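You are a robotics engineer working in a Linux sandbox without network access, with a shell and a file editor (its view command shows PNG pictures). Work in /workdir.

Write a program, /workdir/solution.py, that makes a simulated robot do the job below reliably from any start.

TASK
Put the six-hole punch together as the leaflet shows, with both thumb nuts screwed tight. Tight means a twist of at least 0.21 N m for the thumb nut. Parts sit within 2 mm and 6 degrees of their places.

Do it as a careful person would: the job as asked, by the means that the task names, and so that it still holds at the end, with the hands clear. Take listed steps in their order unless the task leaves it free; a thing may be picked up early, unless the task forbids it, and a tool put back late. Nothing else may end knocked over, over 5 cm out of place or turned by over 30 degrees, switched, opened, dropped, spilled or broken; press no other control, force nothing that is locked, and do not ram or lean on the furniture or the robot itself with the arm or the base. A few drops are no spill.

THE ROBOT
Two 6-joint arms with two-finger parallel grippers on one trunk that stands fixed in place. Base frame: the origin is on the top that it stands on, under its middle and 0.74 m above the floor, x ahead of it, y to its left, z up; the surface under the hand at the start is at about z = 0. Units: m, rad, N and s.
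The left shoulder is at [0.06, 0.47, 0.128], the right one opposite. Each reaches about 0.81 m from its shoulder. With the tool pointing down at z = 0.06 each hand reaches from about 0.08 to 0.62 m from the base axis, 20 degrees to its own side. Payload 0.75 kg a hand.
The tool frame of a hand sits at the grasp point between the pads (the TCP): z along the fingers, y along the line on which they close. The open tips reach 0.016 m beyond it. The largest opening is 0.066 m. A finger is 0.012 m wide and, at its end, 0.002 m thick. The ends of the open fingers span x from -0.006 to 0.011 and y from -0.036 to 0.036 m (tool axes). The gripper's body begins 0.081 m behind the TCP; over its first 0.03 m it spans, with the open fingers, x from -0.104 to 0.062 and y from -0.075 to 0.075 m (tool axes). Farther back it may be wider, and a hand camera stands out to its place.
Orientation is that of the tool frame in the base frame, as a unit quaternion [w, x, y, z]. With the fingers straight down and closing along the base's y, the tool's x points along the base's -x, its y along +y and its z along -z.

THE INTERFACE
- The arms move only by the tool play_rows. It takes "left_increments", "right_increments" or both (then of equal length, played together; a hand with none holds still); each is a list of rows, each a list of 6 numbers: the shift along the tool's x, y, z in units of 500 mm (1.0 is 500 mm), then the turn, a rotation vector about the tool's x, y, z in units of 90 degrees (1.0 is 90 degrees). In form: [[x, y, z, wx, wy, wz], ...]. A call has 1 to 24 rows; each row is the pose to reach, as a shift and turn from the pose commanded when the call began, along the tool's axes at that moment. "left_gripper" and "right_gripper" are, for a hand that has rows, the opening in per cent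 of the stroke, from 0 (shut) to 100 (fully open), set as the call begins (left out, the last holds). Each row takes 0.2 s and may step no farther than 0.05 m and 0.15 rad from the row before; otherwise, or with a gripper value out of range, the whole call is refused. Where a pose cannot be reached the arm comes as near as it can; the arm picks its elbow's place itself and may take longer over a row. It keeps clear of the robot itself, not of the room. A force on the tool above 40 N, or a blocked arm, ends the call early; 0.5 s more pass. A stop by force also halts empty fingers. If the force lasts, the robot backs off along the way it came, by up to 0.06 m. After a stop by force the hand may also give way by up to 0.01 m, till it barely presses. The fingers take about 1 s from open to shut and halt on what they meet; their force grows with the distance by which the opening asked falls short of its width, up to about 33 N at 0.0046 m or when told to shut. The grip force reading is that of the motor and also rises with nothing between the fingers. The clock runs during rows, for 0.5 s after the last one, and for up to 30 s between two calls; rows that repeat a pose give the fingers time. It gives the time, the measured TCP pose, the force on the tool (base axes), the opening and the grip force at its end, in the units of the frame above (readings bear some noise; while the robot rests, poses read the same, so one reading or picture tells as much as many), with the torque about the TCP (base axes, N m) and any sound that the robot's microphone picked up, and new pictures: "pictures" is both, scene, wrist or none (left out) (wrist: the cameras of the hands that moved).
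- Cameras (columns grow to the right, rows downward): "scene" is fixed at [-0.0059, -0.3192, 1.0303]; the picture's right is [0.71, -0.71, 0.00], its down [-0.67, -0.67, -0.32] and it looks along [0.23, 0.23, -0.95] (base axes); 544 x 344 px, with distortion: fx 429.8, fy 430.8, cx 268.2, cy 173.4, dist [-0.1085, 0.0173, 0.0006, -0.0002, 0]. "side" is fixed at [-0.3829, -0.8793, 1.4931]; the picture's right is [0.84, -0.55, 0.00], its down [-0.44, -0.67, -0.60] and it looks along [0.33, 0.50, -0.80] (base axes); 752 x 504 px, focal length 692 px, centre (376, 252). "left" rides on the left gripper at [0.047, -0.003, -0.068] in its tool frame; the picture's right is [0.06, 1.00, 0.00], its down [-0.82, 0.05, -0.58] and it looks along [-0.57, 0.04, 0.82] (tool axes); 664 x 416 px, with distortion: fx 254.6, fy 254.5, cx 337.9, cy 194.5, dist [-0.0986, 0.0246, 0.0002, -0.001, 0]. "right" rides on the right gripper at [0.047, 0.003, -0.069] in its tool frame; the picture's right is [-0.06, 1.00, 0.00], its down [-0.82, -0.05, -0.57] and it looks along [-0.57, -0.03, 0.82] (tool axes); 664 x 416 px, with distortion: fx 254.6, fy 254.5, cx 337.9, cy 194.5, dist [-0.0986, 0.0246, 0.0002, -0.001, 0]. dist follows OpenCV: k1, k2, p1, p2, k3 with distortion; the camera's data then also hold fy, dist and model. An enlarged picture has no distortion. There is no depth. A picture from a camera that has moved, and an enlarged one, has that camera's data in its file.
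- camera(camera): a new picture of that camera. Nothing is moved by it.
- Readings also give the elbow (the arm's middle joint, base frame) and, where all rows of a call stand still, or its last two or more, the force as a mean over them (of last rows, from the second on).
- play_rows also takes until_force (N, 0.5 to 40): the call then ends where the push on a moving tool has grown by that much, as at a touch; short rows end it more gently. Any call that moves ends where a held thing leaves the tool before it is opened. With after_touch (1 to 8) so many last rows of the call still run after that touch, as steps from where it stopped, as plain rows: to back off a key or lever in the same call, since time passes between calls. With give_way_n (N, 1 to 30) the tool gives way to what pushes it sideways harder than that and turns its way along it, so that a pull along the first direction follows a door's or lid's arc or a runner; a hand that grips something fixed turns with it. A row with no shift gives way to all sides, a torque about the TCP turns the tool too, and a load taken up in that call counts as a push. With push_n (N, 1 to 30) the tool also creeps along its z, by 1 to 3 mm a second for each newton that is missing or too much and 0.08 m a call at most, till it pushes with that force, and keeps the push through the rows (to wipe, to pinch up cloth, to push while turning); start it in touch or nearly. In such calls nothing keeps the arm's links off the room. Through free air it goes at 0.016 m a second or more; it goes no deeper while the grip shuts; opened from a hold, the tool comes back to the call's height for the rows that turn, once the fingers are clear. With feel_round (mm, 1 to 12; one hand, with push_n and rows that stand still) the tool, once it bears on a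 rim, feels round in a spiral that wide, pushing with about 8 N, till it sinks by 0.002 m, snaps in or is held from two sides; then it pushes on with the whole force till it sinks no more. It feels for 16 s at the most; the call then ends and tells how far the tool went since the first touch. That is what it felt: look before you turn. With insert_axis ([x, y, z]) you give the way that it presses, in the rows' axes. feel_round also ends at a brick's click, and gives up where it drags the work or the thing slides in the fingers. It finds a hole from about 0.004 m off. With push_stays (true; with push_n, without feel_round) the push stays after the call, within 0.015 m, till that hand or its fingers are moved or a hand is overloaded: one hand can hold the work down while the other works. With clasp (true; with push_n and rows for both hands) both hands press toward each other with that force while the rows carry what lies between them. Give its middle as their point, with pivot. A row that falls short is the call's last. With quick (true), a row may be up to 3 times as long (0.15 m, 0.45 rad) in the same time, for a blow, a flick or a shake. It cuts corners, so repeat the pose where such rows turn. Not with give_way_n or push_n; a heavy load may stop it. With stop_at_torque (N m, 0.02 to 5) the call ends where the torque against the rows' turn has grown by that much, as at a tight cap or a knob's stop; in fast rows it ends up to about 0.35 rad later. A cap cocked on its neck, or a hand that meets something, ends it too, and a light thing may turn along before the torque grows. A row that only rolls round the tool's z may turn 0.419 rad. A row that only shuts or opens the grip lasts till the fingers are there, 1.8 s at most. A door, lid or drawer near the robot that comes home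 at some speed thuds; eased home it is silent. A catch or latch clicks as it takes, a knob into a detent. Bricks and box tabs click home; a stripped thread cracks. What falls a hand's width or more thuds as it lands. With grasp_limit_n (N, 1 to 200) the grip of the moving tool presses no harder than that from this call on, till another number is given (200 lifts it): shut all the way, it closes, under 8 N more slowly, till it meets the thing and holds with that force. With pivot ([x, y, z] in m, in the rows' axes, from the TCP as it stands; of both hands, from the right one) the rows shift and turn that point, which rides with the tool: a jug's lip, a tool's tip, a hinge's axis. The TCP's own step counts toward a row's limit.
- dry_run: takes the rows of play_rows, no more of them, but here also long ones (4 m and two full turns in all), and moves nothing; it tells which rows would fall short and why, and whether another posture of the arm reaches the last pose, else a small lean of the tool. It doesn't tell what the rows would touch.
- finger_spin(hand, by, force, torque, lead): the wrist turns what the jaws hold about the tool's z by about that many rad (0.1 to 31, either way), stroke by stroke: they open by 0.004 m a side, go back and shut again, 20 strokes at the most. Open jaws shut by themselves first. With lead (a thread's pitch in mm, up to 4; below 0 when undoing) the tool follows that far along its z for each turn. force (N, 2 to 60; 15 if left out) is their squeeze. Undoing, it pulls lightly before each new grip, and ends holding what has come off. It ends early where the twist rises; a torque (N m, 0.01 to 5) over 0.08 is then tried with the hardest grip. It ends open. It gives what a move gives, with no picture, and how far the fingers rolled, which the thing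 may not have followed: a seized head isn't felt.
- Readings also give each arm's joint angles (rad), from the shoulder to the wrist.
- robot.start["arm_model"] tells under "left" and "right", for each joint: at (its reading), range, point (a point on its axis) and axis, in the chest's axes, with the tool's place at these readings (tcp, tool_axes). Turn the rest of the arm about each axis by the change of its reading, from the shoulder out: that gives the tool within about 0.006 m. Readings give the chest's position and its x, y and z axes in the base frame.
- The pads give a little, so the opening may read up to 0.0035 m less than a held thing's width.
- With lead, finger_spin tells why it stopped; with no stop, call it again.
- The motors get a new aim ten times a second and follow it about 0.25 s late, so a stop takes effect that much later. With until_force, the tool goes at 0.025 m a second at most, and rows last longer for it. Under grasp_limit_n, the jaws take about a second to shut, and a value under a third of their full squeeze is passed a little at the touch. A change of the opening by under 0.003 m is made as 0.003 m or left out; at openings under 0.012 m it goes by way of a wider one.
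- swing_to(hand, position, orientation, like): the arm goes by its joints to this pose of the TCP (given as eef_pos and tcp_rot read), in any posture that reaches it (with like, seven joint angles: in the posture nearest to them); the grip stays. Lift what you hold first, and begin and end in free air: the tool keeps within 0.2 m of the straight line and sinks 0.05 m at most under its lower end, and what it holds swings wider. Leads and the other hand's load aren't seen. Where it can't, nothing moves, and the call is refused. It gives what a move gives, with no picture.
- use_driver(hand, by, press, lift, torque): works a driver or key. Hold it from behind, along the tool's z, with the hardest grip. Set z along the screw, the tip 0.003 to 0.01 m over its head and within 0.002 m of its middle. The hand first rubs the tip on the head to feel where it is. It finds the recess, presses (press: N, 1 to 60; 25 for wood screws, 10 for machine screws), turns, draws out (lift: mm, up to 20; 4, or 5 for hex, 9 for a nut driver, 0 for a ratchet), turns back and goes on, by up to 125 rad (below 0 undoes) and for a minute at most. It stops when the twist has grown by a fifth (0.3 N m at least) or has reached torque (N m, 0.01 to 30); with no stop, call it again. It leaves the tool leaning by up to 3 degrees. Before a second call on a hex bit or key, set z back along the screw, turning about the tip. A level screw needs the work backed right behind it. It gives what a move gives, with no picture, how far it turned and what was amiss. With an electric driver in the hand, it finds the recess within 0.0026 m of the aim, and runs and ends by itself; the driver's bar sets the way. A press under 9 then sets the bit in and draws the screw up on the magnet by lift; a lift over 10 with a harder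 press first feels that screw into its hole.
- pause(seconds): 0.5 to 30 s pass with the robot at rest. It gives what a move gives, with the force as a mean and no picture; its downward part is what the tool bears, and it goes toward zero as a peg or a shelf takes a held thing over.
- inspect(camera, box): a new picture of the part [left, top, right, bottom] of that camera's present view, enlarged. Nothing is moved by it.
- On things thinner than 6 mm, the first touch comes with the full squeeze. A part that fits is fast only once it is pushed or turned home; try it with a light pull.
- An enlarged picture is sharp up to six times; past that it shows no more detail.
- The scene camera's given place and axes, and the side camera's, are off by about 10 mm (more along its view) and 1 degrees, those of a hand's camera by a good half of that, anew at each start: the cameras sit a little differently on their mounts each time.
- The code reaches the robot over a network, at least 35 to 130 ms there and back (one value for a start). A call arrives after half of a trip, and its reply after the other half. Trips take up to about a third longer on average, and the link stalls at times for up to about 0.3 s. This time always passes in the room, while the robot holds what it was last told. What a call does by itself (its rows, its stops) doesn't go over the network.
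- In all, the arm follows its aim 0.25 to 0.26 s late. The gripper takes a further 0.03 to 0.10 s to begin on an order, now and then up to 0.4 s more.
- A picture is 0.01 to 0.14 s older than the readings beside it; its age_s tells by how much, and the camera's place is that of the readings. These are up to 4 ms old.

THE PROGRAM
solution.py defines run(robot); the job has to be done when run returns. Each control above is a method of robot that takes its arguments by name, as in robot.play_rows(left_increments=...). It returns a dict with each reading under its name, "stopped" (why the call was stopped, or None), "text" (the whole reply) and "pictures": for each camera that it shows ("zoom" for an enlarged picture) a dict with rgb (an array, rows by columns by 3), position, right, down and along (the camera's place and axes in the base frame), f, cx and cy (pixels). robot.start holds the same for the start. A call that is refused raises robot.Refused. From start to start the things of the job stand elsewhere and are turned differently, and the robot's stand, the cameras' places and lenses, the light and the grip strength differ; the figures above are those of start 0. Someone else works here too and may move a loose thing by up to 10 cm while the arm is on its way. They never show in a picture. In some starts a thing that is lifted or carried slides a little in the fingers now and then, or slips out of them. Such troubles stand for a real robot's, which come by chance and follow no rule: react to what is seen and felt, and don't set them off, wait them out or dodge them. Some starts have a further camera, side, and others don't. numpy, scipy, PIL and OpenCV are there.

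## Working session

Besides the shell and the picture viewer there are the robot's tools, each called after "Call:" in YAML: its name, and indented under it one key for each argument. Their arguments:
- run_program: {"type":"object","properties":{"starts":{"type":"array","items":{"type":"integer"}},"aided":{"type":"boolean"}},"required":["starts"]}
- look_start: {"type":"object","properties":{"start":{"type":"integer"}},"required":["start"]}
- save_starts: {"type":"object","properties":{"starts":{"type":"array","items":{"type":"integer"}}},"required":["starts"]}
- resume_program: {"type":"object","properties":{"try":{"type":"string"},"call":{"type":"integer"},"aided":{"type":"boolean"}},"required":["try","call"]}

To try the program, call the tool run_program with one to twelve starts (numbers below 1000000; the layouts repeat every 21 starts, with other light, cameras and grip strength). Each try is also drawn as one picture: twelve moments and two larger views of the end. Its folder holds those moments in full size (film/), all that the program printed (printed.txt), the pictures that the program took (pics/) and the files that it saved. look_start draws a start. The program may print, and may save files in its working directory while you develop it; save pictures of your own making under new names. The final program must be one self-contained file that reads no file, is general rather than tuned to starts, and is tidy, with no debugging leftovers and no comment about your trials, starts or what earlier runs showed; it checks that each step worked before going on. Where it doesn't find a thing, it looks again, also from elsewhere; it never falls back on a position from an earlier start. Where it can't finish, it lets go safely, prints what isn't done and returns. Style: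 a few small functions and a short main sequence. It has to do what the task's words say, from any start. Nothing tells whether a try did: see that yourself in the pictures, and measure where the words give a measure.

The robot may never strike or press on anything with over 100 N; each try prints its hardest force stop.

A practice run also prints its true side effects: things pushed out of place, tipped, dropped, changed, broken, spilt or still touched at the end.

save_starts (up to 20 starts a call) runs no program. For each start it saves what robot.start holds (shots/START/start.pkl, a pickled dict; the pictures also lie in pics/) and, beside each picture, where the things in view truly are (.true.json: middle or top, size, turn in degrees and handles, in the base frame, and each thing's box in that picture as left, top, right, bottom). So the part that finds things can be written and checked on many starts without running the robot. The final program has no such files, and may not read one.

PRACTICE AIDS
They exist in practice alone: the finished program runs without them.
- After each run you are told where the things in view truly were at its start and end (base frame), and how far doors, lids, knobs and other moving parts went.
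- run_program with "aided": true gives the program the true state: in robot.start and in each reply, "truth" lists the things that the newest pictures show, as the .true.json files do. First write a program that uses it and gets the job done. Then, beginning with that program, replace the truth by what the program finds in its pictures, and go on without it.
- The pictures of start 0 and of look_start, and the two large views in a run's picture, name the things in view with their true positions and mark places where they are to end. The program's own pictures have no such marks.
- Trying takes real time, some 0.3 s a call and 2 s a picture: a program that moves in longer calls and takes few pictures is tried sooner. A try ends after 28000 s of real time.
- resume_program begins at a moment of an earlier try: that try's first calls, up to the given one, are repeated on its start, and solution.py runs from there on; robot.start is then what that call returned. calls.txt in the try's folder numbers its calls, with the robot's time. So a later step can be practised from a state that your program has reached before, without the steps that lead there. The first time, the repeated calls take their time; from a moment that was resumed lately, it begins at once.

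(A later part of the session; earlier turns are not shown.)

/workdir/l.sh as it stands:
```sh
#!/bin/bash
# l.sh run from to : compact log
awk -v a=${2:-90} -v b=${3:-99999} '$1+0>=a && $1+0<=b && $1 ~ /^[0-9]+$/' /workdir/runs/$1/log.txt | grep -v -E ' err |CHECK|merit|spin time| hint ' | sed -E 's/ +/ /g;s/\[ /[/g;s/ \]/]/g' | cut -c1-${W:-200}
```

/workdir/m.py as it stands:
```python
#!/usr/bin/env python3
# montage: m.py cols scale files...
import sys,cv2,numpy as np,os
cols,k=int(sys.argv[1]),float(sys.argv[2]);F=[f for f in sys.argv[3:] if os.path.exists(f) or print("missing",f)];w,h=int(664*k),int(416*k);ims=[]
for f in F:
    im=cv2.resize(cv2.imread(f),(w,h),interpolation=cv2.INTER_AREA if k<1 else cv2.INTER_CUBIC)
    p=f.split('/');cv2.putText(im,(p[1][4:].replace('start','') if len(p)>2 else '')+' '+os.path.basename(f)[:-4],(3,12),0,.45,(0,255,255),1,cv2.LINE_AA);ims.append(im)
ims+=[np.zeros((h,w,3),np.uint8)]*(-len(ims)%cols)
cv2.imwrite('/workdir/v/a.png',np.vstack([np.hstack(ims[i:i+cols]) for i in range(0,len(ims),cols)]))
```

Call:
run_program:
  starts: [63,66,67,68,70,72,73,76,77,78,80,81]

```text
start 63: the program ran to its end; ended at 1646 s after 792 calls; force stops 0; side effects: none; picture: runs/019_start63/film.png
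truly, at the start (base frame, m): punch foot middle [0.154, 0.033, 0.029], turned 83.0 degrees; die plate middle [0.276, 0.075, 0.015], turned -102.0 degrees; guide bar middle [0.333, 0.063, 0.042], turned -102.0 degrees; press bar middle [0.387, 0.051, 0.03], turned -102.0 degrees; punch spring middle [0.086, 0.26, 0.01], turned -92.0 degrees; punch spring middle [0.184, 0.429, 0.01], turned 31.0 degrees; punch spring middle [0.065, 0.163, 0.01], turned 142.0 degrees; punch spring middle [0.05, 0.246, 0.01], turned 178.0 degrees; spacer collar middle [0.329, 0.328, 0.004], turned 42.0 degrees; punch pin middle [0.418, -0.096, 0.02], turned 174.0 degrees; punch pin middle [0.064, -0.074, 0.02], turned 96.0 degrees; punch pin middle [0.078, -0.264, 0.02], turned -42.0 degrees; punch pin middle [0.338, -0.361, 0.02], turned -152.0 degrees; punch pin middle [0.25, -0.4, 0.02], turned 39.0 degrees; punch pin middle [0.04, -0.263, 0.02], turned 20.0 degrees; spacer collar middle [0.405, -0.153, 0.004], turned -35.0 degrees
truly, at the end (base frame, m): punch foot middle [0.154, 0.033, 0.029], turned 83.0 degrees; die plate middle [0.153, 0.033, 0.019], turned -97.0 degrees; guide bar middle [0.154, 0.033, 0.06], turned -97.0 degrees; press bar middle [0.153, 0.033, 0.088], turned -97.0 degrees; punch spring middle [0.157, 0.059, 0.051], turned -98.0 degrees; punch spring middle [0.149, -0.012, 0.051], turned 71.0 degrees; punch spring middle [0.146, -0.031, 0.051], turned 100.0 degrees; punch spring middle [0.151, 0.008, 0.051], turned -39.0 degrees; punch spring middle [0.161, 0.096, 0.051], turned -176.0 degrees; punch spring middle [0.159, 0.077, 0.051], turned 172.0 degrees; spacer collar middle [0.168, 0.157, 0.026], turned -11.0 degrees; punch pin middle [0.146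, -0.03, 0.051], turned 167.0 degrees; punch pin middle [0.161, 0.096, 0.051], turned 36.0 degrees; punch pin middle [0.159, 0.077, 0.051], turned -48.0 degrees; punch pin middle [0.149, -0.011, 0.051], turned -98.0 degrees; punch pin middle [0.151, 0.008, 0.051], turned 108.0 degrees
The punch is put together.

start 66: the program ran to its end; ended at 1754 s after 836 calls; force stops 0; side effects: none; picture: runs/019_start66/film.png
truly, at the start (base frame, m): punch foot middle [0.128, -0.015, 0.029], turned -95.0 degrees; die plate middle [0.228, 0.021, 0.015], turned -87.0 degrees; guide bar middle [0.286, 0.024, 0.042], turned -87.0 degrees; press bar middle [0.341, 0.026, 0.03], turned -87.0 degrees; punch spring middle [0.443, 0.073, 0.01], turned -12.0 degrees; punch spring middle [0.158, 0.303, 0.02], turned -12.0 degrees; punch spring middle [0.275, 0.254, 0.01], turned -28.0 degrees; punch spring middle [0.121, 0.22, 0.012], turned -89.0 degrees; spacer collar middle [-0.025, 0.33, 0.004], turned 152.0 degrees; punch pin middle [-0.008, -0.205, 0.02], turned 147.0 degrees; punch pin middle [0.26, -0.442, 0.02], turned -139.0 degrees; punch pin middle [0.257, -0.387, 0.02], turned -149.0 degrees; punch pin middle [0.103, -0.207, 0.026], turned -102.0 degrees; punch pin middle [-0.037, -0.307, 0.02], turned 23.0 degrees; punch pin middle [0.344, -0.291, 0.02], turned 145.0 degrees; spacer collar middle [0.019, -0.293, 0.004], turned -157.0 degrees
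truly, at the end (base frame, m): punch foot middle [0.128, -0.015, 0.029], turned -95.0 degrees; die plate middle [0.128, -0.015, 0.019], turned -95.0 degrees; guide bar middle [0.128, -0.014, 0.06], turned -95.0 degrees; press bar middle [0.127, -0.014, 0.088], turned -95.0 degrees; punch spring middle [0.124, -0.058, 0.051], turned -43.0 degrees; punch spring middle [0.13, 0.011, 0.051], turned 16.0 degrees; punch spring middle [0.122, -0.077, 0.051], turned -163.0 degrees; punch spring middle [0.133, 0.05, 0.051], turned -41.0 degrees; punch spring middle [0.131, 0.031, 0.051], turned 61.0 degrees; punch spring middle [0.126, -0.039, 0.051], turned 153.0 degrees; spacer collar middle [0.138, 0.111, 0.026], turned -168.0 degrees; punch pin middle [0.13, 0.011, 0.051], turned 120.0 degrees; punch pin middle [0.124, -0.058, 0.051], turned -69.0 degrees; punch pin middle [0.122, -0.077, 0.051], turned -94.0 degrees; punch pin middle [0.126, -0.04, 0.051], turned -92.0 degrees; punch pin middle [0.133, 0.049, 0.051], turned -12.0 degrees
The punch is put together.

start 67: the program ran to its end; ended at 1712 s after 820 calls; force stops 0; side effects: none; picture: runs/019_start67/film.png
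truly, at the start (base frame, m): punch foot middle [0.135, 0.064, 0.029], turned 82.0 degrees; die plate middle [0.282, 0.059, 0.015], turned -84.0 degrees; guide bar middle [0.34, 0.066, 0.042], turned -84.0 degrees; press bar middle [0.431, 0.17, 0.018], turned -71.0 degrees; punch spring middle [0.004, 0.217, 0.01], turned 139.0 degrees; punch spring middle [0.352, 0.301, 0.01], turned 62.0 degrees; punch spring middle [0.222, 0.183, 0.01], turned 80.0 degrees; punch spring middle [0.218, 0.371, 0.02], turned -119.0 degrees; punch spring middle [0.272, 0.467, 0.01], turned -124.0 degrees; spacer collar middle [0.224, 0.435, 0.004], turned 85.0 degrees; punch pin middle [0.411, -0.119, 0.02], turned 13.0 degrees; punch pin middle [0.276, -0.119, 0.02], turned -50.0 degrees; punch pin middle [0.256, -0.344, 0.02], turned 146.0 degrees; punch pin middle [0.406, -0.083, 0.02], turned 162.0 degrees; punch pin middle [0.112, -0.179, 0.02], turned -9.0 degrees; punch pin middle [0.223, -0.074, 0.02], turned 76.0 degrees
truly, at the end (base frame, m): punch foot middle [0.135, 0.064, 0.029], turned 82.0 degrees; die plate middle [0.135, 0.064, 0.019], turned -98.0 degrees; guide bar middle [0.135, 0.064, 0.06], turned -98.0 degrees; press bar middle [0.135, 0.064, 0.088], turned -98.0 degrees; punch spring middle [0.144, 0.127, 0.051], turned 136.0 degrees; punch spring middle [0.129, 0.02, 0.051], turned 106.0 degrees; punch spring middle [0.127, 0.001, 0.051], turned 58.0 degrees; punch spring middle [0.138, 0.089, 0.051], turned 129.0 degrees; punch spring middle [0.132, 0.039, 0.051], turned 151.0 degrees; punch spring middle [0.141, 0.108, 0.051], turned -91.0 degrees; spacer collar middle [0.153, 0.189, 0.026], turned 33.0 degrees; punch pin middle [0.132, 0.039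, 0.051], turned 36.0 degrees; punch pin middle [0.139, 0.089, 0.051], turned -105.0 degrees; punch pin middle [0.126, 0.001, 0.051], turned -146.0 degrees; punch pin middle [0.144, 0.127, 0.051], turned 158.0 degrees; punch pin middle [0.141, 0.108, 0.051], turned 46.0 degrees
Setback: the spring is not where it was
The punch is put together.

start 68: the program ran to its end; ended at 1692 s after 796 calls; force stops 0; side effects: none; picture: runs/019_start68/film.png
truly, at the start (base frame, m): punch foot middle [0.174, 0.066, 0.029], turned -97.0 degrees; die plate middle [0.282, 0.072, 0.015], turned -89.0 degrees; guide bar middle [0.34, 0.073, 0.042], turned -89.0 degrees; press bar middle [0.474, 0.142, 0.02], turned 16.0 degrees; punch spring middle [0.466, 0.271, 0.01], turned -88.0 degrees; punch spring middle [-0.033, 0.22, 0.01], turned 69.0 degrees; punch spring middle [0.405, 0.357, 0.01], turned 45.0 degrees; punch spring middle [0.377, 0.252, 0.01], turned -119.0 degrees; punch spring middle [0.065, 0.114, 0.01], turned 24.0 degrees; punch spring middle [0.291, 0.332, 0.02], turned 165.0 degrees; spacer collar middle [0.45, 0.227, 0.004], turned -6.0 degrees; punch pin middle [0.409, -0.086, 0.02], turned 159.0 degrees; punch pin middle [0.381, -0.138, 0.02], turned -74.0 degrees; punch pin middle [0.263, -0.108, 0.02], turned -115.0 degrees; punch pin middle [0.035, -0.247, 0.02], turned 14.0 degrees; punch pin middle [0.204, -0.34, 0.02], turned -108.0 degrees
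truly, at the end (base frame, m): punch foot middle [0.174, 0.066, 0.029], turned -97.0 degrees; die plate middle [0.174, 0.066, 0.019], turned -97.0 degrees; guide bar middle [0.173, 0.066, 0.06], turned -97.0 degrees; press bar middle [0.173, 0.066, 0.088], turned 83.0 degrees; punch spring middle [0.171, 0.042, 0.051], turned -164.0 degrees; punch spring middle [0.168, 0.022, 0.051], turned 75.0 degrees; punch spring middle [0.166, 0.004, 0.051], turned -28.0 degrees; punch spring middle [0.177, 0.092, 0.051], turned 176.0 degrees; punch spring middle [0.179, 0.111, 0.051], turned -27.0 degrees; punch spring middle [0.18, 0.129, 0.051], turned 139.0 degrees; spacer collar middle [0.188, 0.191, 0.026], turned -43.0 degrees; punch pin middle [0.177, 0.092, 0.051], turned -162.0 degrees; punch pin middle [0.181, 0.129, 0.051], turned -37.0 degrees; punch pin middle [0.179, 0.111, 0.051], turned -89.0 degrees; punch pin middle [0.17, 0.041, 0.051], turned -7.0 degrees; punch pin middle [0.168, 0.022, 0.051], turned -67.0 degrees
The punch is put together.

start 70: the program ran to its end; ended at 1968 s after 926 calls; force stops 0; side effects: none; picture: runs/019_start70/film.png
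truly, at the start (base frame, m): punch foot middle [0.19, 0.064, 0.029], turned -84.0 degrees; die plate middle [0.289, 0.04, 0.015], turned -91.0 degrees; guide bar middle [0.347, 0.039, 0.042], turned -91.0 degrees; press bar middle [0.402, 0.038, 0.03], turned -91.0 degrees; punch spring middle [0.111, 0.258, 0.01], turned 150.0 degrees; punch spring middle [0.023, 0.267, 0.01], turned 35.0 degrees; punch spring middle [0.405, 0.225, 0.01], turned 130.0 degrees; punch spring middle [0.177, 0.434, 0.01], turned 152.0 degrees; punch spring middle [0.429, 0.299, 0.01], turned -174.0 degrees; spacer collar middle [0.477, 0.1, 0.004], turned 174.0 degrees; punch pin middle [0.348, -0.13, 0.02], turned 132.0 degrees; punch pin middle [0.113, -0.289, 0.02], turned 102.0 degrees; punch pin middle [0.172, -0.12, 0.02], turned -163.0 degrees; punch pin middle [0.419, -0.103, 0.02], turned 43.0 degrees; punch pin middle [0.091, -0.216, 0.02], turned -168.0 degrees; punch pin middle [0.05, -0.083, 0.02], turned 23.0 degrees
truly, at the end (base frame, m): punch foot middle [0.19, 0.064, 0.029], turned -84.0 degrees; die plate middle [0.19, 0.064, 0.019], turned -84.0 degrees; guide bar middle [0.19, 0.065, 0.06], turned 96.0 degrees; press bar middle [0.19, 0.064, 0.088], turned 96.0 degrees; punch spring middle [0.185, 0.109, 0.051], turned 142.0 degrees; punch spring middle [0.188, 0.09, 0.051], turned 57.0 degrees; punch spring middle [0.184, 0.128, 0.051], turned 103.0 degrees; punch spring middle [0.197, 0.002, 0.051], turned -57.0 degrees; punch spring middle [0.195, 0.021, 0.051], turned -150.0 degrees; punch spring middle [0.193, 0.04, 0.051], turned -139.0 degrees; spacer collar middle [0.177, 0.189, 0.026], turned 90.0 degrees; punch pin middle [0.188, 0.09, 0.051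], turned 5.0 degrees; punch pin middle [0.195, 0.02, 0.051], turned 153.0 degrees; punch pin middle [0.185, 0.109, 0.051], turned -38.0 degrees; punch pin middle [0.193, 0.04, 0.051], turned 20.0 degrees; punch pin middle [0.197, 0.002, 0.051], turned 124.0 degrees
Setback: the left hand is blocked
The punch is put together.

start 72: the program ran to its end; ended at 2027 s after 944 calls; force stops 0; side effects: none; picture: runs/019_start72/film.png
truly, at the start (base frame, m): punch foot middle [0.199, -0.039, 0.029], turned -92.0 degrees; die plate middle [0.29, -0.043, 0.015], turned -90.0 degrees; guide bar middle [0.106, -0.027, 0.03], turned 87.0 degrees; press bar middle [0.403, -0.042, 0.03], turned -90.0 degrees; punch spring middle [0.331, 0.094, 0.01], turned 29.0 degrees; punch spring middle [0.399, 0.218, 0.01], turned 117.0 degrees; punch spring middle [0.294, 0.18, 0.01], turned -160.0 degrees; punch spring middle [0.431, 0.083, 0.01], turned 76.0 degrees; punch spring middle [0.334, -0.066, 0.01], turned -59.0 degrees; punch spring middle [0.352, 0.339, 0.01], turned -136.0 degrees; spacer collar middle [0.349, 0.234, 0.004], turned -16.0 degrees; punch pin middle [0.048, -0.204, 0.02], turned 87.0 degrees; punch pin middle [0.355, -0.241, 0.02], turned -140.0 degrees; punch pin middle [0.118, -0.32, 0.02], turned -87.0 degrees; punch pin middle [0.354, -0.293, 0.02], turned -3.0 degrees; punch pin middle [0.083, -0.327, 0.02], turned -170.0 degrees
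truly, at the end (base frame, m): punch foot middle [0.199, -0.039, 0.029], turned -92.0 degrees; die plate middle [0.199, -0.039, 0.019], turned -92.0 degrees; guide bar middle [0.199, -0.039, 0.06], turned 88.0 degrees; press bar middle [0.199, -0.038, 0.088], turned 88.0 degrees; punch spring middle [0.199, -0.013, 0.051], turned -1.0 degrees; punch spring middle [0.201, 0.025, 0.051], turned 94.0 degrees; punch spring middle [0.201, 0.006, 0.051], turned 157.0 degrees; punch spring middle [0.198, -0.064, 0.051], turned 18.0 degrees; punch spring middle [0.197, -0.084, 0.051], turned -22.0 degrees; punch spring middle [0.197, -0.103, 0.051], turned -54.0 degrees; spacer collar middle [0.203, 0.087, 0.026], turned -51.0 degrees; punch pin middle [0.2, -0.013, 0.051], turned 86.0 degrees; punch pin middle [0.197, -0.084, 0.051], turned -156.0 degrees; punch pin middle [0.2, 0.005, 0.051], turned -101.0 degrees; punch pin middle [0.198, -0.064, 0.051], turned 161.0 degrees; punch pin middle [0.201, 0.024, 0.051], turned -156.0 degrees
Setback: the spring is not where it was
The punch is put together.

start 73: the program ran to its end; ended at 1907 s after 895 calls; force stops 0; side effects: none; picture: runs/019_start73/film.png
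truly, at the start (base frame, m): punch foot middle [0.205, 0.068, 0.029], turned -89.0 degrees; die plate middle [0.287, 0.063, 0.015], turned -90.0 degrees; guide bar middle [0.345, 0.063, 0.042], turned -90.0 degrees; press bar middle [0.4, 0.063, 0.03], turned -90.0 degrees; punch spring middle [0.069, 0.26, 0.01], turned -131.0 degrees; punch spring middle [0.404, 0.289, 0.01], turned 128.0 degrees; punch spring middle [0.392, 0.215, 0.01], turned -175.0 degrees; punch spring middle [0.068, 0.303, 0.01], turned -12.0 degrees; punch spring middle [0.517, 0.074, 0.01], turned -22.0 degrees; punch spring middle [0.323, 0.355, 0.01], turned -117.0 degrees; spacer collar middle [0.463, 0.133, 0.004], turned -1.0 degrees; punch pin middle [0.305, -0.309, 0.02], turned 71.0 degrees; punch pin middle [0.361, -0.222, 0.02], turned 5.0 degrees; punch pin middle [0.095, -0.237, 0.02], turned 103.0 degrees; punch pin middle [0.321, -0.105, 0.02], turned -114.0 degrees; punch pin middle [0.166, -0.231, 0.026], turned 6.0 degrees
truly, at the end (base frame, m): punch foot middle [0.205, 0.069, 0.029], turned -89.0 degrees; die plate middle [0.205, 0.069, 0.019], turned -89.0 degrees; guide bar middle [0.205, 0.069, 0.06], turned -89.0 degrees; press bar middle [0.205, 0.069, 0.088], turned 91.0 degrees; punch spring middle [0.204, 0.132, 0.051], turned -100.0 degrees; punch spring middle [0.206, 0.025, 0.051], turned 68.0 degrees; punch spring middle [0.206, 0.006, 0.051], turned 143.0 degrees; punch spring middle [0.204, 0.113, 0.051], turned -25.0 degrees; punch spring middle [0.205, 0.043, 0.051], turned -37.0 degrees; punch spring middle [0.205, 0.094, 0.051], turned -176.0 degrees; punch pin middle [0.206, 0.024, 0.051], turned 111.0 degrees; punch pin middle [0.206, 0.006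, 0.051], turned 20.0 degrees; punch pin middle [0.205, 0.043, 0.051], turned 106.0 degrees; punch pin middle [0.204, 0.094, 0.051], turned 112.0 degrees; punch pin middle [0.204, 0.113, 0.051], turned 19.0 degrees; punch pin middle [0.204, 0.132, 0.051], turned -123.0 degrees
Setback: the pin has not stayed in its place
The punch is put together.

start 76: the program ran to its end; ended at 1951 s after 942 calls; force stops 0; side effects: none; picture: runs/019_start76/film.png
truly, at the start (base frame, m): punch foot middle [0.158, 0.059, 0.029], turned 104.0 degrees; die plate middle [0.288, 0.053, 0.015], turned -91.0 degrees; guide bar middle [0.346, 0.052, 0.042], turned -91.0 degrees; press bar middle [0.401, 0.051, 0.03], turned -91.0 degrees; punch spring middle [0.286, 0.328, 0.02], turned 65.0 degrees; punch spring middle [0.505, 0.163, 0.01], turned -27.0 degrees; punch spring middle [0.337, 0.376, 0.01], turned -82.0 degrees; punch spring middle [0.376, 0.25, 0.01], turned 105.0 degrees; punch spring middle [0.107, 0.333, 0.01], turned -79.0 degrees; spacer collar middle [0.386, 0.322, 0.004], turned 96.0 degrees; punch pin middle [0.199, -0.319, 0.02], turned -137.0 degrees; punch pin middle [0.021, -0.21, 0.02], turned 111.0 degrees; punch pin middle [0.396, -0.116, 0.02], turned 179.0 degrees; punch pin middle [0.318, -0.327, 0.02], turned 18.0 degrees; punch pin middle [0.093, -0.23, 0.02], turned -18.0 degrees; punch pin middle [0.385, -0.16, 0.02], turned 68.0 degrees
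truly, at the end (base frame, m): punch foot middle [0.158, 0.059, 0.029], turned 104.0 degrees; die plate middle [0.159, 0.059, 0.019], turned -76.0 degrees; guide bar middle [0.159, 0.059, 0.06], turned -76.0 degrees; press bar middle [0.159, 0.058, 0.088], turned 104.0 degrees; punch spring middle [0.153, 0.084, 0.051], turned 20.0 degrees; punch spring middle [0.165, 0.034, 0.051], turned -144.0 degrees; punch spring middle [0.174, -0.003, 0.051], turned -98.0 degrees; punch spring middle [0.169, 0.016, 0.051], turned 125.0 degrees; punch spring middle [0.149, 0.102, 0.051], turned -161.0 degrees; punch spring middle [0.144, 0.12, 0.051], turned -111.0 degrees; spacer collar middle [0.129, 0.18, 0.026], turned 49.0 degrees; punch pin middle [0.148, 0.102, 0.051], turned -104.0 degrees; punch pin middle [0.153, 0.084, 0.051], turned -40.0 degrees; punch pin middle [0.144, 0.12, 0.051], turned 27.0 degrees; punch pin middle [0.174, -0.003, 0.051], turned 122.0 degrees; punch pin middle [0.165, 0.034, 0.051], turned -28.0 degrees
Setback: the spring has not stayed in its place
Setback: a pin is not in its seat
The punch is put together.

start 77: the program ran to its end; ended at 2555 s after 1119 calls; force stops 0; side effects: none; picture: runs/019_start77/film.png
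truly, at the start (base frame, m): punch foot middle [0.206, -0.017, 0.029], turned -90.0 degrees; die plate middle [0.288, 0.0, 0.015], turned -90.0 degrees; guide bar middle [0.346, 0.0, 0.042], turned -90.0 degrees; press bar middle [0.401, 0.0, 0.03], turned -90.0 degrees; punch spring middle [0.344, 0.192, 0.01], turned 119.0 degrees; punch spring middle [0.395, 0.207, 0.01], turned -26.0 degrees; punch spring middle [0.201, 0.367, 0.01], turned 128.0 degrees; punch spring middle [0.017, 0.164, 0.01], turned -92.0 degrees; punch spring middle [0.105, 0.044, 0.01], turned 75.0 degrees; punch spring middle [0.035, 0.234, 0.01], turned -146.0 degrees; spacer collar middle [0.472, 0.097, 0.004], turned -48.0 degrees; punch pin middle [0.326, -0.167, 0.02], turned -92.0 degrees; punch pin middle [0.303, -0.22, 0.02], turned -106.0 degrees; punch pin middle [0.061, -0.068, 0.02], turned 93.0 degrees; punch pin middle [0.408, -0.172, 0.02], turned -23.0 degrees; punch pin middle [0.332, -0.298, 0.02], turned 151.0 degrees
truly, at the end (base frame, m): punch foot middle [0.206, -0.017, 0.029], turned -90.0 degrees; die plate middle [0.206, -0.017, 0.019], turned -90.0 degrees; guide bar middle [0.206, -0.017, 0.06], turned 90.0 degrees; press bar middle [0.401, 0.0, 0.03], turned -90.0 degrees; punch spring middle [0.205, 0.028, 0.051], turned 67.0 degrees; punch spring middle [0.205, 0.009, 0.051], turned -65.0 degrees; punch spring middle [0.205, 0.047, 0.051], turned 98.0 degrees; punch spring middle [0.206, -0.078, 0.049], turned 6.0 degrees; punch spring middle [0.105, 0.044, 0.01], turned 75.0 degrees; punch spring middle [0.206, -0.061, 0.051], turned 146.0 degrees; spacer collar middle [0.206, 0.11, 0.026], turned -142.0 degrees; punch pin middle [0.326, -0.167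, 0.02], turned -92.0 degrees; punch pin middle [0.303, -0.22, 0.02], turned -106.0 degrees; punch pin middle [0.061, -0.068, 0.02], turned 93.0 degrees; punch pin middle [0.408, -0.172, 0.02], turned -23.0 degrees; punch pin middle [0.332, -0.298, 0.02], turned 151.0 degrees
Setback: the spring has not stayed in its place
Setback: the spring is not where it was
Setback: the spring is not where it was
Setback: the spring is not where it was
Setback: the spring is not where it was
Setback: the spring is not where it was
Setback: the spring is not where it was
Setback: the spring has not stayed in its place
Setback: the spring is not where it was
Not done: spring, pin, press bar

start 78: the program ran to its end; ended at 1905 s after 935 calls; force stops 0; side effects: none; picture: runs/019_start78/film.png
truly, at the start (base frame, m): punch foot middle [0.204, -0.04, 0.029], turned -90.0 degrees; die plate middle [0.288, -0.05, 0.015], turned -90.0 degrees; guide bar middle [0.346, -0.05, 0.042], turned -90.0 degrees; press bar middle [0.461, 0.039, 0.018], turned -104.0 degrees; punch spring middle [0.267, 0.303, 0.01], turned -53.0 degrees; punch spring middle [0.174, 0.298, 0.006], turned 4.0 degrees; punch spring middle [0.244, 0.22, 0.02], turned 54.0 degrees; punch spring middle [0.206, 0.326, 0.01], turned 126.0 degrees; punch spring middle [0.093, -0.01, 0.01], turned 44.0 degrees; punch spring middle [0.333, 0.232, 0.01], turned -47.0 degrees; spacer collar middle [-0.037, 0.27, 0.004], turned -127.0 degrees; punch pin middle [0.235, -0.466, 0.02], turned -117.0 degrees; punch pin middle [0.337, -0.292, 0.02], turned 101.0 degrees; punch pin middle [0.4, -0.281, 0.02], turned 77.0 degrees; punch pin middle [0.388, -0.213, 0.02], turned -60.0 degrees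; punch pin middle [0.092, -0.303, 0.02], turned -170.0 degrees
truly, at the end (base frame, m): punch foot middle [0.204, -0.04, 0.029], turned -90.0 degrees; die plate middle [0.204, -0.04, 0.019], turned -90.0 degrees; guide bar middle [0.204, -0.04, 0.06], turned -90.0 degrees; press bar middle [0.204, -0.041, 0.088], turned -90.0 degrees; punch spring middle [0.204, 0.005, 0.051], turned -102.0 degrees; punch spring middle [0.203, -0.065, 0.051], turned 67.0 degrees; punch spring middle [0.203, -0.103, 0.051], turned 22.0 degrees; punch spring middle [0.204, -0.014, 0.051], turned 73.0 degrees; punch spring middle [0.203, -0.085, 0.051], turned 148.0 degrees; punch spring middle [0.204, 0.023, 0.051], turned -63.0 degrees; spacer collar middle [0.205, 0.086, 0.026], turned -82.0 degrees; punch pin middle [0.204, -0.015, 0.051], turned -11.0 degrees; punch pin middle [0.204, 0.005, 0.051], turned 161.0 degrees; punch pin middle [0.203, -0.104, 0.051], turned 77.0 degrees; punch pin middle [0.203, -0.066, 0.051], turned 15.0 degrees; punch pin middle [0.204, 0.024, 0.051], turned 174.0 degrees
Setback: the pin has not stayed in its place
Setback: the pin has not stayed in its place
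The punch is put together.

start 80: the program ran to its end; ended at 2299 s after 1058 calls; force stops 0; side effects: none; picture: runs/019_start80/film.png
truly, at the start (base frame, m): punch foot middle [0.198, -0.04, 0.029], turned -88.0 degrees; die plate middle [0.288, -0.05, 0.015], turned -90.0 degrees; guide bar middle [0.346, -0.05, 0.042], turned -90.0 degrees; press bar middle [0.401, -0.05, 0.03], turned -90.0 degrees; punch spring middle [0.315, 0.134, 0.01], turned 154.0 degrees; punch spring middle [0.36, 0.125, 0.01], turned 143.0 degrees; punch spring middle [0.376, 0.188, 0.01], turned -119.0 degrees; punch spring middle [0.33, 0.28, 0.01], turned 120.0 degrees; punch spring middle [0.018, 0.151, 0.01], turned -18.0 degrees; punch spring middle [0.162, 0.191, 0.016], turned -137.0 degrees; spacer collar middle [0.459, 0.022, 0.004], turned -30.0 degrees; punch pin middle [0.263, -0.411, 0.02], turned 160.0 degrees; punch pin middle [0.372, -0.263, 0.02], turned 104.0 degrees; punch pin middle [0.345, -0.447, 0.02], turned -173.0 degrees; punch pin middle [0.066, -0.301, 0.02], turned 160.0 degrees; punch pin middle [0.316, -0.237, 0.02], turned -109.0 degrees
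truly, at the end (base frame, m): punch foot middle [0.198, -0.04, 0.029], turned -88.0 degrees; die plate middle [0.198, -0.041, 0.019], turned -88.0 degrees; guide bar middle [0.198, -0.041, 0.06], turned 91.0 degrees; press bar middle [0.198, -0.04, 0.088], turned -88.0 degrees; punch spring middle [0.2, -0.104, 0.051], turned -95.0 degrees; punch spring middle [0.199, -0.066, 0.051], turned 99.0 degrees; punch spring middle [0.197, 0.004, 0.051], turned -141.0 degrees; punch spring middle [0.199, -0.085, 0.051], turned 91.0 degrees; punch spring middle [0.197, 0.023, 0.051], turned 40.0 degrees; punch spring middle [0.198, -0.015, 0.051], turned -19.0 degrees; spacer collar middle [0.195, 0.085, 0.026], turned 167.0 degrees; punch pin middle [0.199, -0.085, 0.051], turned -169.0 degrees; punch pin middle [0.199, -0.066, 0.051], turned 166.0 degrees; punch pin middle [0.199, -0.104, 0.051], turned -127.0 degrees; punch pin middle [0.196, 0.023, 0.051], turned 176.0 degrees; punch pin middle [0.197, -0.015, 0.051], turned -124.0 degrees
Setback: the spacer collar has not stayed in its place
Setback: the spring is not where it was
Setback: the spring does not go in
The punch is put together.

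start 81: the program ran to its end; ended at 1775 s after 834 calls; force stops 0; side effects: none; picture: runs/019_start81/film.png
truly, at the start (base frame, m): punch foot middle [0.201, 0.065, 0.029], turned -89.0 degrees; die plate middle [0.288, 0.05, 0.015], turned -90.0 degrees; guide bar middle [0.346, 0.05, 0.042], turned -90.0 degrees; press bar middle [0.401, 0.05, 0.03], turned -90.0 degrees; punch spring middle [0.08, 0.295, 0.01], turned 176.0 degrees; punch spring middle [0.01, 0.259, 0.01], turned -39.0 degrees; punch spring middle [0.081, 0.349, 0.01], turned -127.0 degrees; punch spring middle [0.106, 0.03, 0.01], turned -81.0 degrees; punch spring middle [0.114, 0.146, 0.01], turned -45.0 degrees; punch spring middle [0.461, 0.179, 0.01], turned 89.0 degrees; spacer collar middle [0.382, 0.282, 0.004], turned -153.0 degrees; punch pin middle [0.071, -0.063, 0.02], turned 44.0 degrees; punch pin middle [0.317, -0.317, 0.02], turned 71.0 degrees; punch pin middle [0.056, -0.275, 0.02], turned -74.0 degrees; punch pin middle [0.364, -0.255, 0.02], turned -176.0 degrees; punch pin middle [0.353, -0.194, 0.02], turned -8.0 degrees
truly, at the end (base frame, m): punch foot middle [0.201, 0.065, 0.029], turned -89.0 degrees; die plate middle [0.201, 0.066, 0.019], turned -89.0 degrees; guide bar middle [0.201, 0.065, 0.06], turned -89.0 degrees; press bar middle [0.202, 0.065, 0.088], turned -89.0 degrees; punch spring middle [0.201, 0.091, 0.051], turned 160.0 degrees; punch spring middle [0.2, 0.11, 0.051], turned -20.0 degrees; punch spring middle [0.2, 0.129, 0.051], turned -146.0 degrees; punch spring middle [0.202, 0.039, 0.051], turned 157.0 degrees; punch spring middle [0.201, 0.02, 0.051], turned -68.0 degrees; punch spring middle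 [0.203, 0.002, 0.051], turned 22.0 degrees; spacer collar middle [0.199, 0.191, 0.026], turned 179.0 degrees; punch pin middle [0.201, 0.09, 0.051], turned 0.0 degrees; punch pin middle [0.202, 0.02, 0.051], turned 114.0 degrees; punch pin middle [0.203, 0.001, 0.051], turned -89.0 degrees; punch pin middle [0.202, 0.04, 0.051], turned -137.0 degrees; punch pin middle [0.2, 0.129, 0.051], turned 22.0 degrees
The punch is put together.
```

```bash
cd /workdir; W=200 ./l.sh 019_start77 480 1120 | grep -E "PLAN|SETBACK| spring \[|fit spring| at |side spring" | cut -c1-200 | head -90
```

```text
 481 fit spring q 0.76415044 [-0.59 0.13 -0.04 2.59 0.73 -0.]
 487 fit spring q 0.71634924 [0.02 0.17 -0.1 3.4 5.4 0.]
 487 at [-0.6 -0.3 11.4 -0.1 -13.4 1.7] [0.1, -1.6, -0.8]
 491 fit spring q 0.78895396 [0.52 -0.28 -1.86 24.91 -2.52 -0.]
 494 side spring 0.92
 494 side spring 0.94
 494 side spring 0.92
 496 PLAN spring left pick [20.5 163.4 0.1 -45.] pitch 10 to [212. -79. 41. 61.] open 25 0 4s 1
 498 fit spring q 0.8936553 [0.19 -0.34 -0.05 0.37 0.18 -0.]
 509 fit spring q 0.8907838 [-0. 0.07 -0.01 0.41 -12.63 0.]
 517 fit spring q 0.86487263 [-0.22 0.03 -0.03 1.09 17.23 0.]
 517 at [0. 0. 10.9 -0.1 -14.8 1.] [-0.4, 1.4, -0.8]
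 521 fit spring q 0.28522938 [2.4 0.46 -2.18 -74.48 189.33 -0.]
 523 SETBACK the spring has not stayed in its place 
 584 spring [210 48 41]F94 [210 29 41]F94 [210 10 41]F88 [109 45 1]88 [37 234 0]79 [211 -85 50]L46
 586 PLAN spring right pick [213.8 -64.8 50.4 -110.1] pitch 45 to [360. -365. 0. -60.] open 25 0 3s 1
 588 fit spring q 0.3725351 [1.64 0.5 3.46 21.13 -48.52 0.]
 590 SETBACK the spring is not where it was 
 655 spring [210 48 41]F94 [210 29 41]F94 [210 10 41]F88 [37 234 2]88 [109 45 0]77 [209 -85 50]L39
 656 PLAN spring None
 658 PLAN spring right pick [214.4 -65.6 50.6 -96.2] pitch 90 to [55. -157. 6. 104.] open 25 0 9s 2
 660 fit spring q 0.23190005 [1.87 1.37 0.82 176.9 -55.29 0.]
 662 SETBACK the spring is not where it was 
 721 spring [210 48 41]F94 [210 29 41]F94 [211 10 41]F88 [37 234 1]90 [109 45 2]81 [208 -84 51]L44
 722 PLAN spring None
 723 PLAN spring right pick [214.6 -65.6 51.2 65.1] pitch 90 to [384. -357. 6. -120.] open 25 0 2s 1
 725 fit spring q 0.18090191 [0.17 1.47 1.88 207.98 75.13 0.]
 727 SETBACK the spring is not where it was 
 789 spring [210 49 41]F94 [210 30 41]F94 [210 11 41]F88 [37 234 1]91 [108 45 0]87 [206 -84 51]L40
 790 PLAN spring None
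 792 PLAN spring right pick [214. -66.1 51.1 63.1] pitch 80 to [355. -372. 6. -121.] open 25 0 18s 2
 794 fit spring q 0.2562423 [1.19 1.46 -0.47 314.82 -56.72 0.]
 796 SETBACK the spring is not where it was 
 870 spring [210 48 41]F94 [210 29 41]F94 [211 10 41]F88 [37 234 1]92 [108 44 -1]88 [214 -78 41]T58
 874 PLAN spring right pick [214.4 -77.5 40.6 -43.8] pitch 10 to [212. -79. 41. 121.] open 20 0 18s 3
 877 fit spring q 0.30996722 [-0.27 4.75 0.7 471.31 31.51 -0.]
 879 SETBACK the spring is not where it was 
 936 spring [210 48 41]F94 [210 29 41]F94 [211 10 41]F88 [109 44 0]90 [37 234 0]78 [212 -82 44]T45
 938 PLAN spring right pick [211.8 -81.6 44.4 90.8] pitch 10 to [212. -79. 41. 121.] open 25 0 8s 1
 940 fit spring q 0.34033313 [2.87 0.3 -1.27 64.56 124.13 -0.]
 942 SETBACK the spring is not where it was 
1006 spring [210 48 41]F94 [210 29 41]F94 [210 10 41]F88 [38 234 3]93 [109 45 2]72 [212 -83 48]L38
1007 PLAN spring None
1007 PLAN spring None
1008 PLAN spring left pick [37.7 233.5 2.7 -30.] pitch 0 to [211. -60. 41. -104.] open 25 0 4s 1
1011 fit spring q 0.87160385 [-0.55 -0.48 -0.05 0.44 0.09 0.]
1022 fit spring q 0.8096532 [0.43 0.1 -0.03 1.31 -6.42 0.]
1034 fit spring q 0.3117407 [0.65 0.7 -0.12 2.72 45.74 -0.]
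1034 at [0.1 0.6 13.3 -0.1 -59.9 -3.2] [0.4, 2.4, -0.5]
1037 fit spring q 0.27016342 [0.74 0.71 -0.15 2.76 7.76 -0.]
1037 at [1. 0.4 10.7 0.1 6.1 5.] [0.0, 3.4, -2.0]
1041 fit spring q 0.2283428 [0.87 -0.23 2.21 -38.31 84.59 0.]
1043 SETBACK the spring has not stayed in its place 
1108 spring [210 48 41]F94 [210 29 41]F94 [210 10 41]F88 [109 45 1]81 [211 -60 42]64 [211 -86 49]L41
1112 side spring 0.91
1112 side spring 0.91
1112 side spring 0.94
1112 side spring 0.94
1114 PLAN spring right pick [212.8 -66.3 48.6 101.1] pitch 45 to [360. -365. 0. -60.] open 25 0 3s 1
1116 fit spring q 0.26235586 [0.67 1.28 3.22 39.52 -12.9 0.]
1118 SETBACK the spring is not where it was 
```

```bash
cd /workdir; for s in 67 70 72 73 76 78 80; do echo == $s; grep -v -E " err |merit|CHECK" runs/019_start$s/log.txt | grep -B6 "SETBACK"  | sed -E 's/ +/ /g;s/\[ /[/g;s/ \]/]/g' | grep -v grip | cut -c1-130; done
```

```text
== 67
 389 fit thumb nut q 0.81 [-0.84 -0.01 -0.42 0.2 -0.66 -0.]
 389 nut [-126.8 -0. 44.4 -0. 0.7 0.2]
 394 PLAN spring left pick [268.1 465.4 1.5 -0.] pitch 10 to [142. 124. 41. -68.] open 25 0 21s 2
 396 fit spring q 5.259879e-06 [-0.29 0.89 -0.25 1.82 -4.39 0.]
 398 SETBACK the spring is not where it was 
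== 70
 515 side spring 0.91
 515 side spring 0.91
 515 side spring 0.93
 517 PLAN spring left pick [174.4 435.1 1.2 -15.] pitch 20 to [196. 2. 41. -84.] open 25 0 2s 1
 520 fit spring q 0.7929294 [0.11 -0.1 0.04 -0.45 0.36 -0.]
 526 SETBACK the left hand is blocked 
== 72
 584 side spring 0.89
 584 side spring 0.92
 584 side spring 0.93
 588 PLAN spring right pick [334.2 -60.6 -0.7 60.] pitch 10 to [197. -99. 41. 59.] open 25 0 22s 3
 590 fit spring q 4.048207e-06 [-0.33 0.38 -0.26 1.15 -4.39 -0.]
 592 SETBACK the spring is not where it was 
== 73
 804 at [0.5 -0.7 5.1 0.1 5.5 3.8] [1.9, 7.8, 1.4]
 806 fit pin q 0.8 [-0.04 0.05 0. 1.22 0.93 -0.]
 806 at [0.7 -0.7 2.2 0. -0.8 -0.1] [-1.9, -4.8, -2.0]
 809 fit pin q 0.57 [-1.38 2.77 1.37 81.24 41.29 0.]
 811 SETBACK the pin has not stayed in its place 
== 76
 497 settle 1 [0.25 0.32 0.06] [3. 1. -3.]
 499 fit spring q 0.7597955 [0.15 0.1 -0.02 2. -12. 0.]
 499 at [-0.2 0.9 11.3 -0.2 7.9 3.1] [1.4, -1.8, 0.1]
 503 fit spring q 0.1582172 [4.97 5.69 -6.38 52.73 -60.46 -0.]
 505 SETBACK the spring has not stayed in its place 
--
 721 side view left
 721 fit guide bar q 0.86 [0.62 0.11 0.68 1.76 -1.01 -1.76]
 721 side pin 0.84 [-0.1 -0.11 -0.07] 0.11
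 723 side view left
 723 fit guide bar q 0.82 [0.6 0.21 0.15 0.19 -1.06 0.16]
 723 side pin 0.86 [-0.08 -0.16 0.06] 0.1
 723 SETBACK a pin is not in its seat 
== 78
 651 at [0.4 0.4 7.7 0.3 -9.9 2.1] [0.6, 3.2, 0.4]
 653 fit pin q 0.76 [-0.02 -0.02 0.06 -0.54 -0.1 -0.]
 653 at [-0.1 0.1 1.2 0.1 -0.7 -0.3] [-0.2, 0.8, 2.2]
 656 fit pin q 0.51 [-0.81 -4.07 -0.9 -105.85 29.26 -0.02]
 658 SETBACK the pin has not stayed in its place 
--
 729 at [-0.2 -0.1 8.2 -0.1 -15.9 1.9] [-0.6, -0.3, -0.7]
 731 fit pin q 0.8 [-0. -0.01 0.03 -0.38 -0.15 -0.]
 731 at [0.5 0. 1.2 0.1 1.2 -2.1] [1.6, 3.3, 1.9]
 734 fit pin q 0.54 [-0.33 -4.35 -0.8 -111.75 25.01 0.02]
 736 SETBACK the pin has not stayed in its place 
== 80
 142 at [-0.2 0.1 54.8 -0.1 -14.1 -0.2] [0.7, -0.5, 0.4]
 143 at [-0.2 0.1 37.1 -0.2 -1.3 0.8] [-0.7, -0.1, -2.7]
 144 at [0.5 -0.3 22.2 0. -1.3 -0.9] [-0.3, -0.2, -0.1]
 147 fit spacer collar q 0.54 [2.05 -0.36 -0.38 19.95 -131.74 -0.25]
 149 SETBACK the spacer collar has not stayed in its place 
--
 447 fit thumb nut q 0.83 [-0.49 -0.17 -0.88 0.89 0.3 0.]
 447 nut [126.5 0.2 43.9 -180. -0.3 0.9]
 452 PLAN spring left pick [162.6 190.4 6.3 -75.] pitch 10 to [197. 22. 41. -58.] open 25 0 19s 2
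 454 fit spring q 5.252705e-06 [-0.42 0.69 -0.37 2.76 -4.28 -0.]
 456 SETBACK the spring is not where it was 
--
 623 fit spring q 0.80781543 [-1. 0.08 0.01 1.15 68.64 0.]
 623 at [-0.4 -0.9 12.5 0. -62.6 -4.6] [-0.4, -1.0, 0.5]
 627 fit spring q 0.6046433 [-0.25 -0.1 -0.1 1.67 10.08 -0.]
 629 settle 1 [0.48 -0.1 0.02] [11. 10. -6.]
 634 SETBACK the spring does not go in 
```

```bash
cd /workdir; r=runs/019_start; ./m.py 4 .6 ${r}77/fits/0{517,521,588,660,725,794,877,940}_spring.jpg ${r}77/fits/1{034,041,116}_spring.jpg ${r}76/fits/0{499,503}_spring.jpg ${r}73/fits/0809_pin.jpg ${r}78/fits/0656_pin.jpg ${r}80/fits/0147_spacer.jpg; W=160 ./l.sh 019_start76 505 800 | grep -E "PLAN|SETBACK| spring \[| pin \["; W=160 ./l.sh 019_start70 520 620 | grep -E "PLAN|SETBACK| spring \[|fit"; grep -E "^ 52[0-6] " runs/019_start70/log.txt;  W=130 ./l.sh 019_start80 520 640 | grep -E "PLAN| at "
```

```text
 505 SETBACK the spring has not stayed in its place 
 554 spring [140 121 41]F93 [145 103 41]F92 [149 84 41]F88 [170 -4 50]L88 [374 252 0]85 [505 163 -2]83
 554 pin [315 -325 2]79 [382 -159 2]75 [89 -229 -1]73 [394 -114 1]72 [195 -318 0]67 [18 -208 0]66
 556 PLAN spring right pick [169.9 -4.5 50.3 21.1] pitch 45 to [30. -140. 0. -165.] open 25 0 5s 1
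 578 PLAN spring right pick [28.7 -138.2 2.4 0.1] pitch 10 to [170. -2. 41. 74.] open 25 0 5s 1
 608 PLAN spring left pick [373.7 251.5 -0.3 -105.] pitch 0 to [166. 17. 41. -76.] open 25 0 3s 1
 636 PLAN spring left pick [505. 163.3 -2. 30.] pitch 0 to [162. 35. 41. -76.] open 25 0 3s 1
 663 PLAN pin right pick [315.2 -325.1 1.9 -15.] pitch 10 to [171. -2. 31. 89.] open 26 0 17s 2
 691 PLAN pin right pick [382.3 -159.3 1.6 75.] pitch 0 to [166. 17. 31. 119.] open 26 0 15s 2
 723 SETBACK a pin is not in its seat 
 772 spring [140 122 41]F93 [145 103 41]F92 [149 85 41]F88 [171 -2 41]F88 [166 17 41]F85 [162 35 41]F83
 772 pin [171 -2 31]F79 [167 17 32]84 [90 -229 0]80 [393 -114 2]69 [196 -318 1]65 [18 -209 0]65
 779 PLAN pin right pick [89.5 -229.2 -0.1 120.] pitch 0 to [162. 35. 31. 119.] open 26 0 18s 2
 520 fit spring q 0.7929294 [0.11 -0.1 0.04 -0.45 0.36 -0.]
 526 SETBACK the left hand is blocked 
 582 spring [182 128 41]F94 [184 109 41]F92 [186 90 41]F92 [174 435 1]91 [427 301 1]89 [460 140 -2]81
 585 PLAN spring left pick [174.1 435. 0.8 -15.] pitch 30 to [196. 1. 41. 142.] open 25 0 12s 2
 588 fit spring q 0.7340608 [0.51 -0.02 0.05 0.9 0.53 0.]
 597 fit spring q 0.6915228 [0.03 0.04 0.05 0.9 2.34 -0.]
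 597 fit guide bar q 0.92 [-0.81 0.13 0.24 -0.28 0.68 -1.95]
 604 fit spring q 0.7474264 [0.08 -0.06 0. -0.46 -2.79 0.]
 607 fit spring q 0.7457691 [-0.08 0.03 0.01 0.34 2.58 0.]
 612 fit spring q 0.3136707 [-0.01 0.1 0.05 1.56 -2.32 -0.]
 612 fit guide bar q 0.9 [-0.03 0.31 0.51 0.36 0.91 -0.15]
 520   fit spring q 0.7929294 [ 0.11 -0.1   0.04 -0.45  0.36 -0.  ]
 522     err [ -2.37   1.27 -30.75  -0.16  -0.32   0.03]
 523     err [ -2.25   1.27 -30.75  -0.16  -0.33   0.03]
 524     err [ -2.21   1.26 -30.74  -0.17  -0.37   0.03]
 525   grip 18 17.8 0.0
 526 SETBACK the left hand is blocked 
 532 at [-1.5 -1.4 14.9 0.2 -13.9 -19.5] [-1.1, 0.6, 0.6]
 535 at [-0.1 -1.1 14.9 -0.2 1.4 -3.9] [1.5, -0.8, 5.3]
 550 at [-1.6 -1.3 14.2 0.3 -24.6 -11.7] [0.9, 0.4, 0.0]
 553 at [-0.7 -1.9 14.1 -0.1 0.2 -5.3] [0.1, -1.7, 2.1]
 565 at [-2.3 -2.2 14.4 0.1 -28.4 -11.5] [0.8, -0.3, 0.2]
 568 at [-0.8 -0.1 13.6 -0.2 -52.2 -1.3] [0.1, 0.1, 0.2]
 583 at [-1.6 -0.3 13.9 0.1 -21. -5.8] [0.3, -0.4, 0.5]
 586 at [-1. 0.1 12.4 0. -12.5 -2.5] [0.1, 1.0, -0.8]
 605 at [-1.1 -1.4 13.9 0.3 -17.2 -12.8] [1.3, -2.5, 6.4]
 608 at [-0.2 -0.5 14.1 0.1 -5.6 -6.6] [-0.6, 1.0, 0.4]
 620 at [-0.3 -0.1 13.8 -0.1 -7. 4.] [-0.6, 1.7, -1.7]
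 623 at [-0.4 -0.9 12.5 0. -62.6 -4.6] [-0.4, -1.0, 0.5]
```

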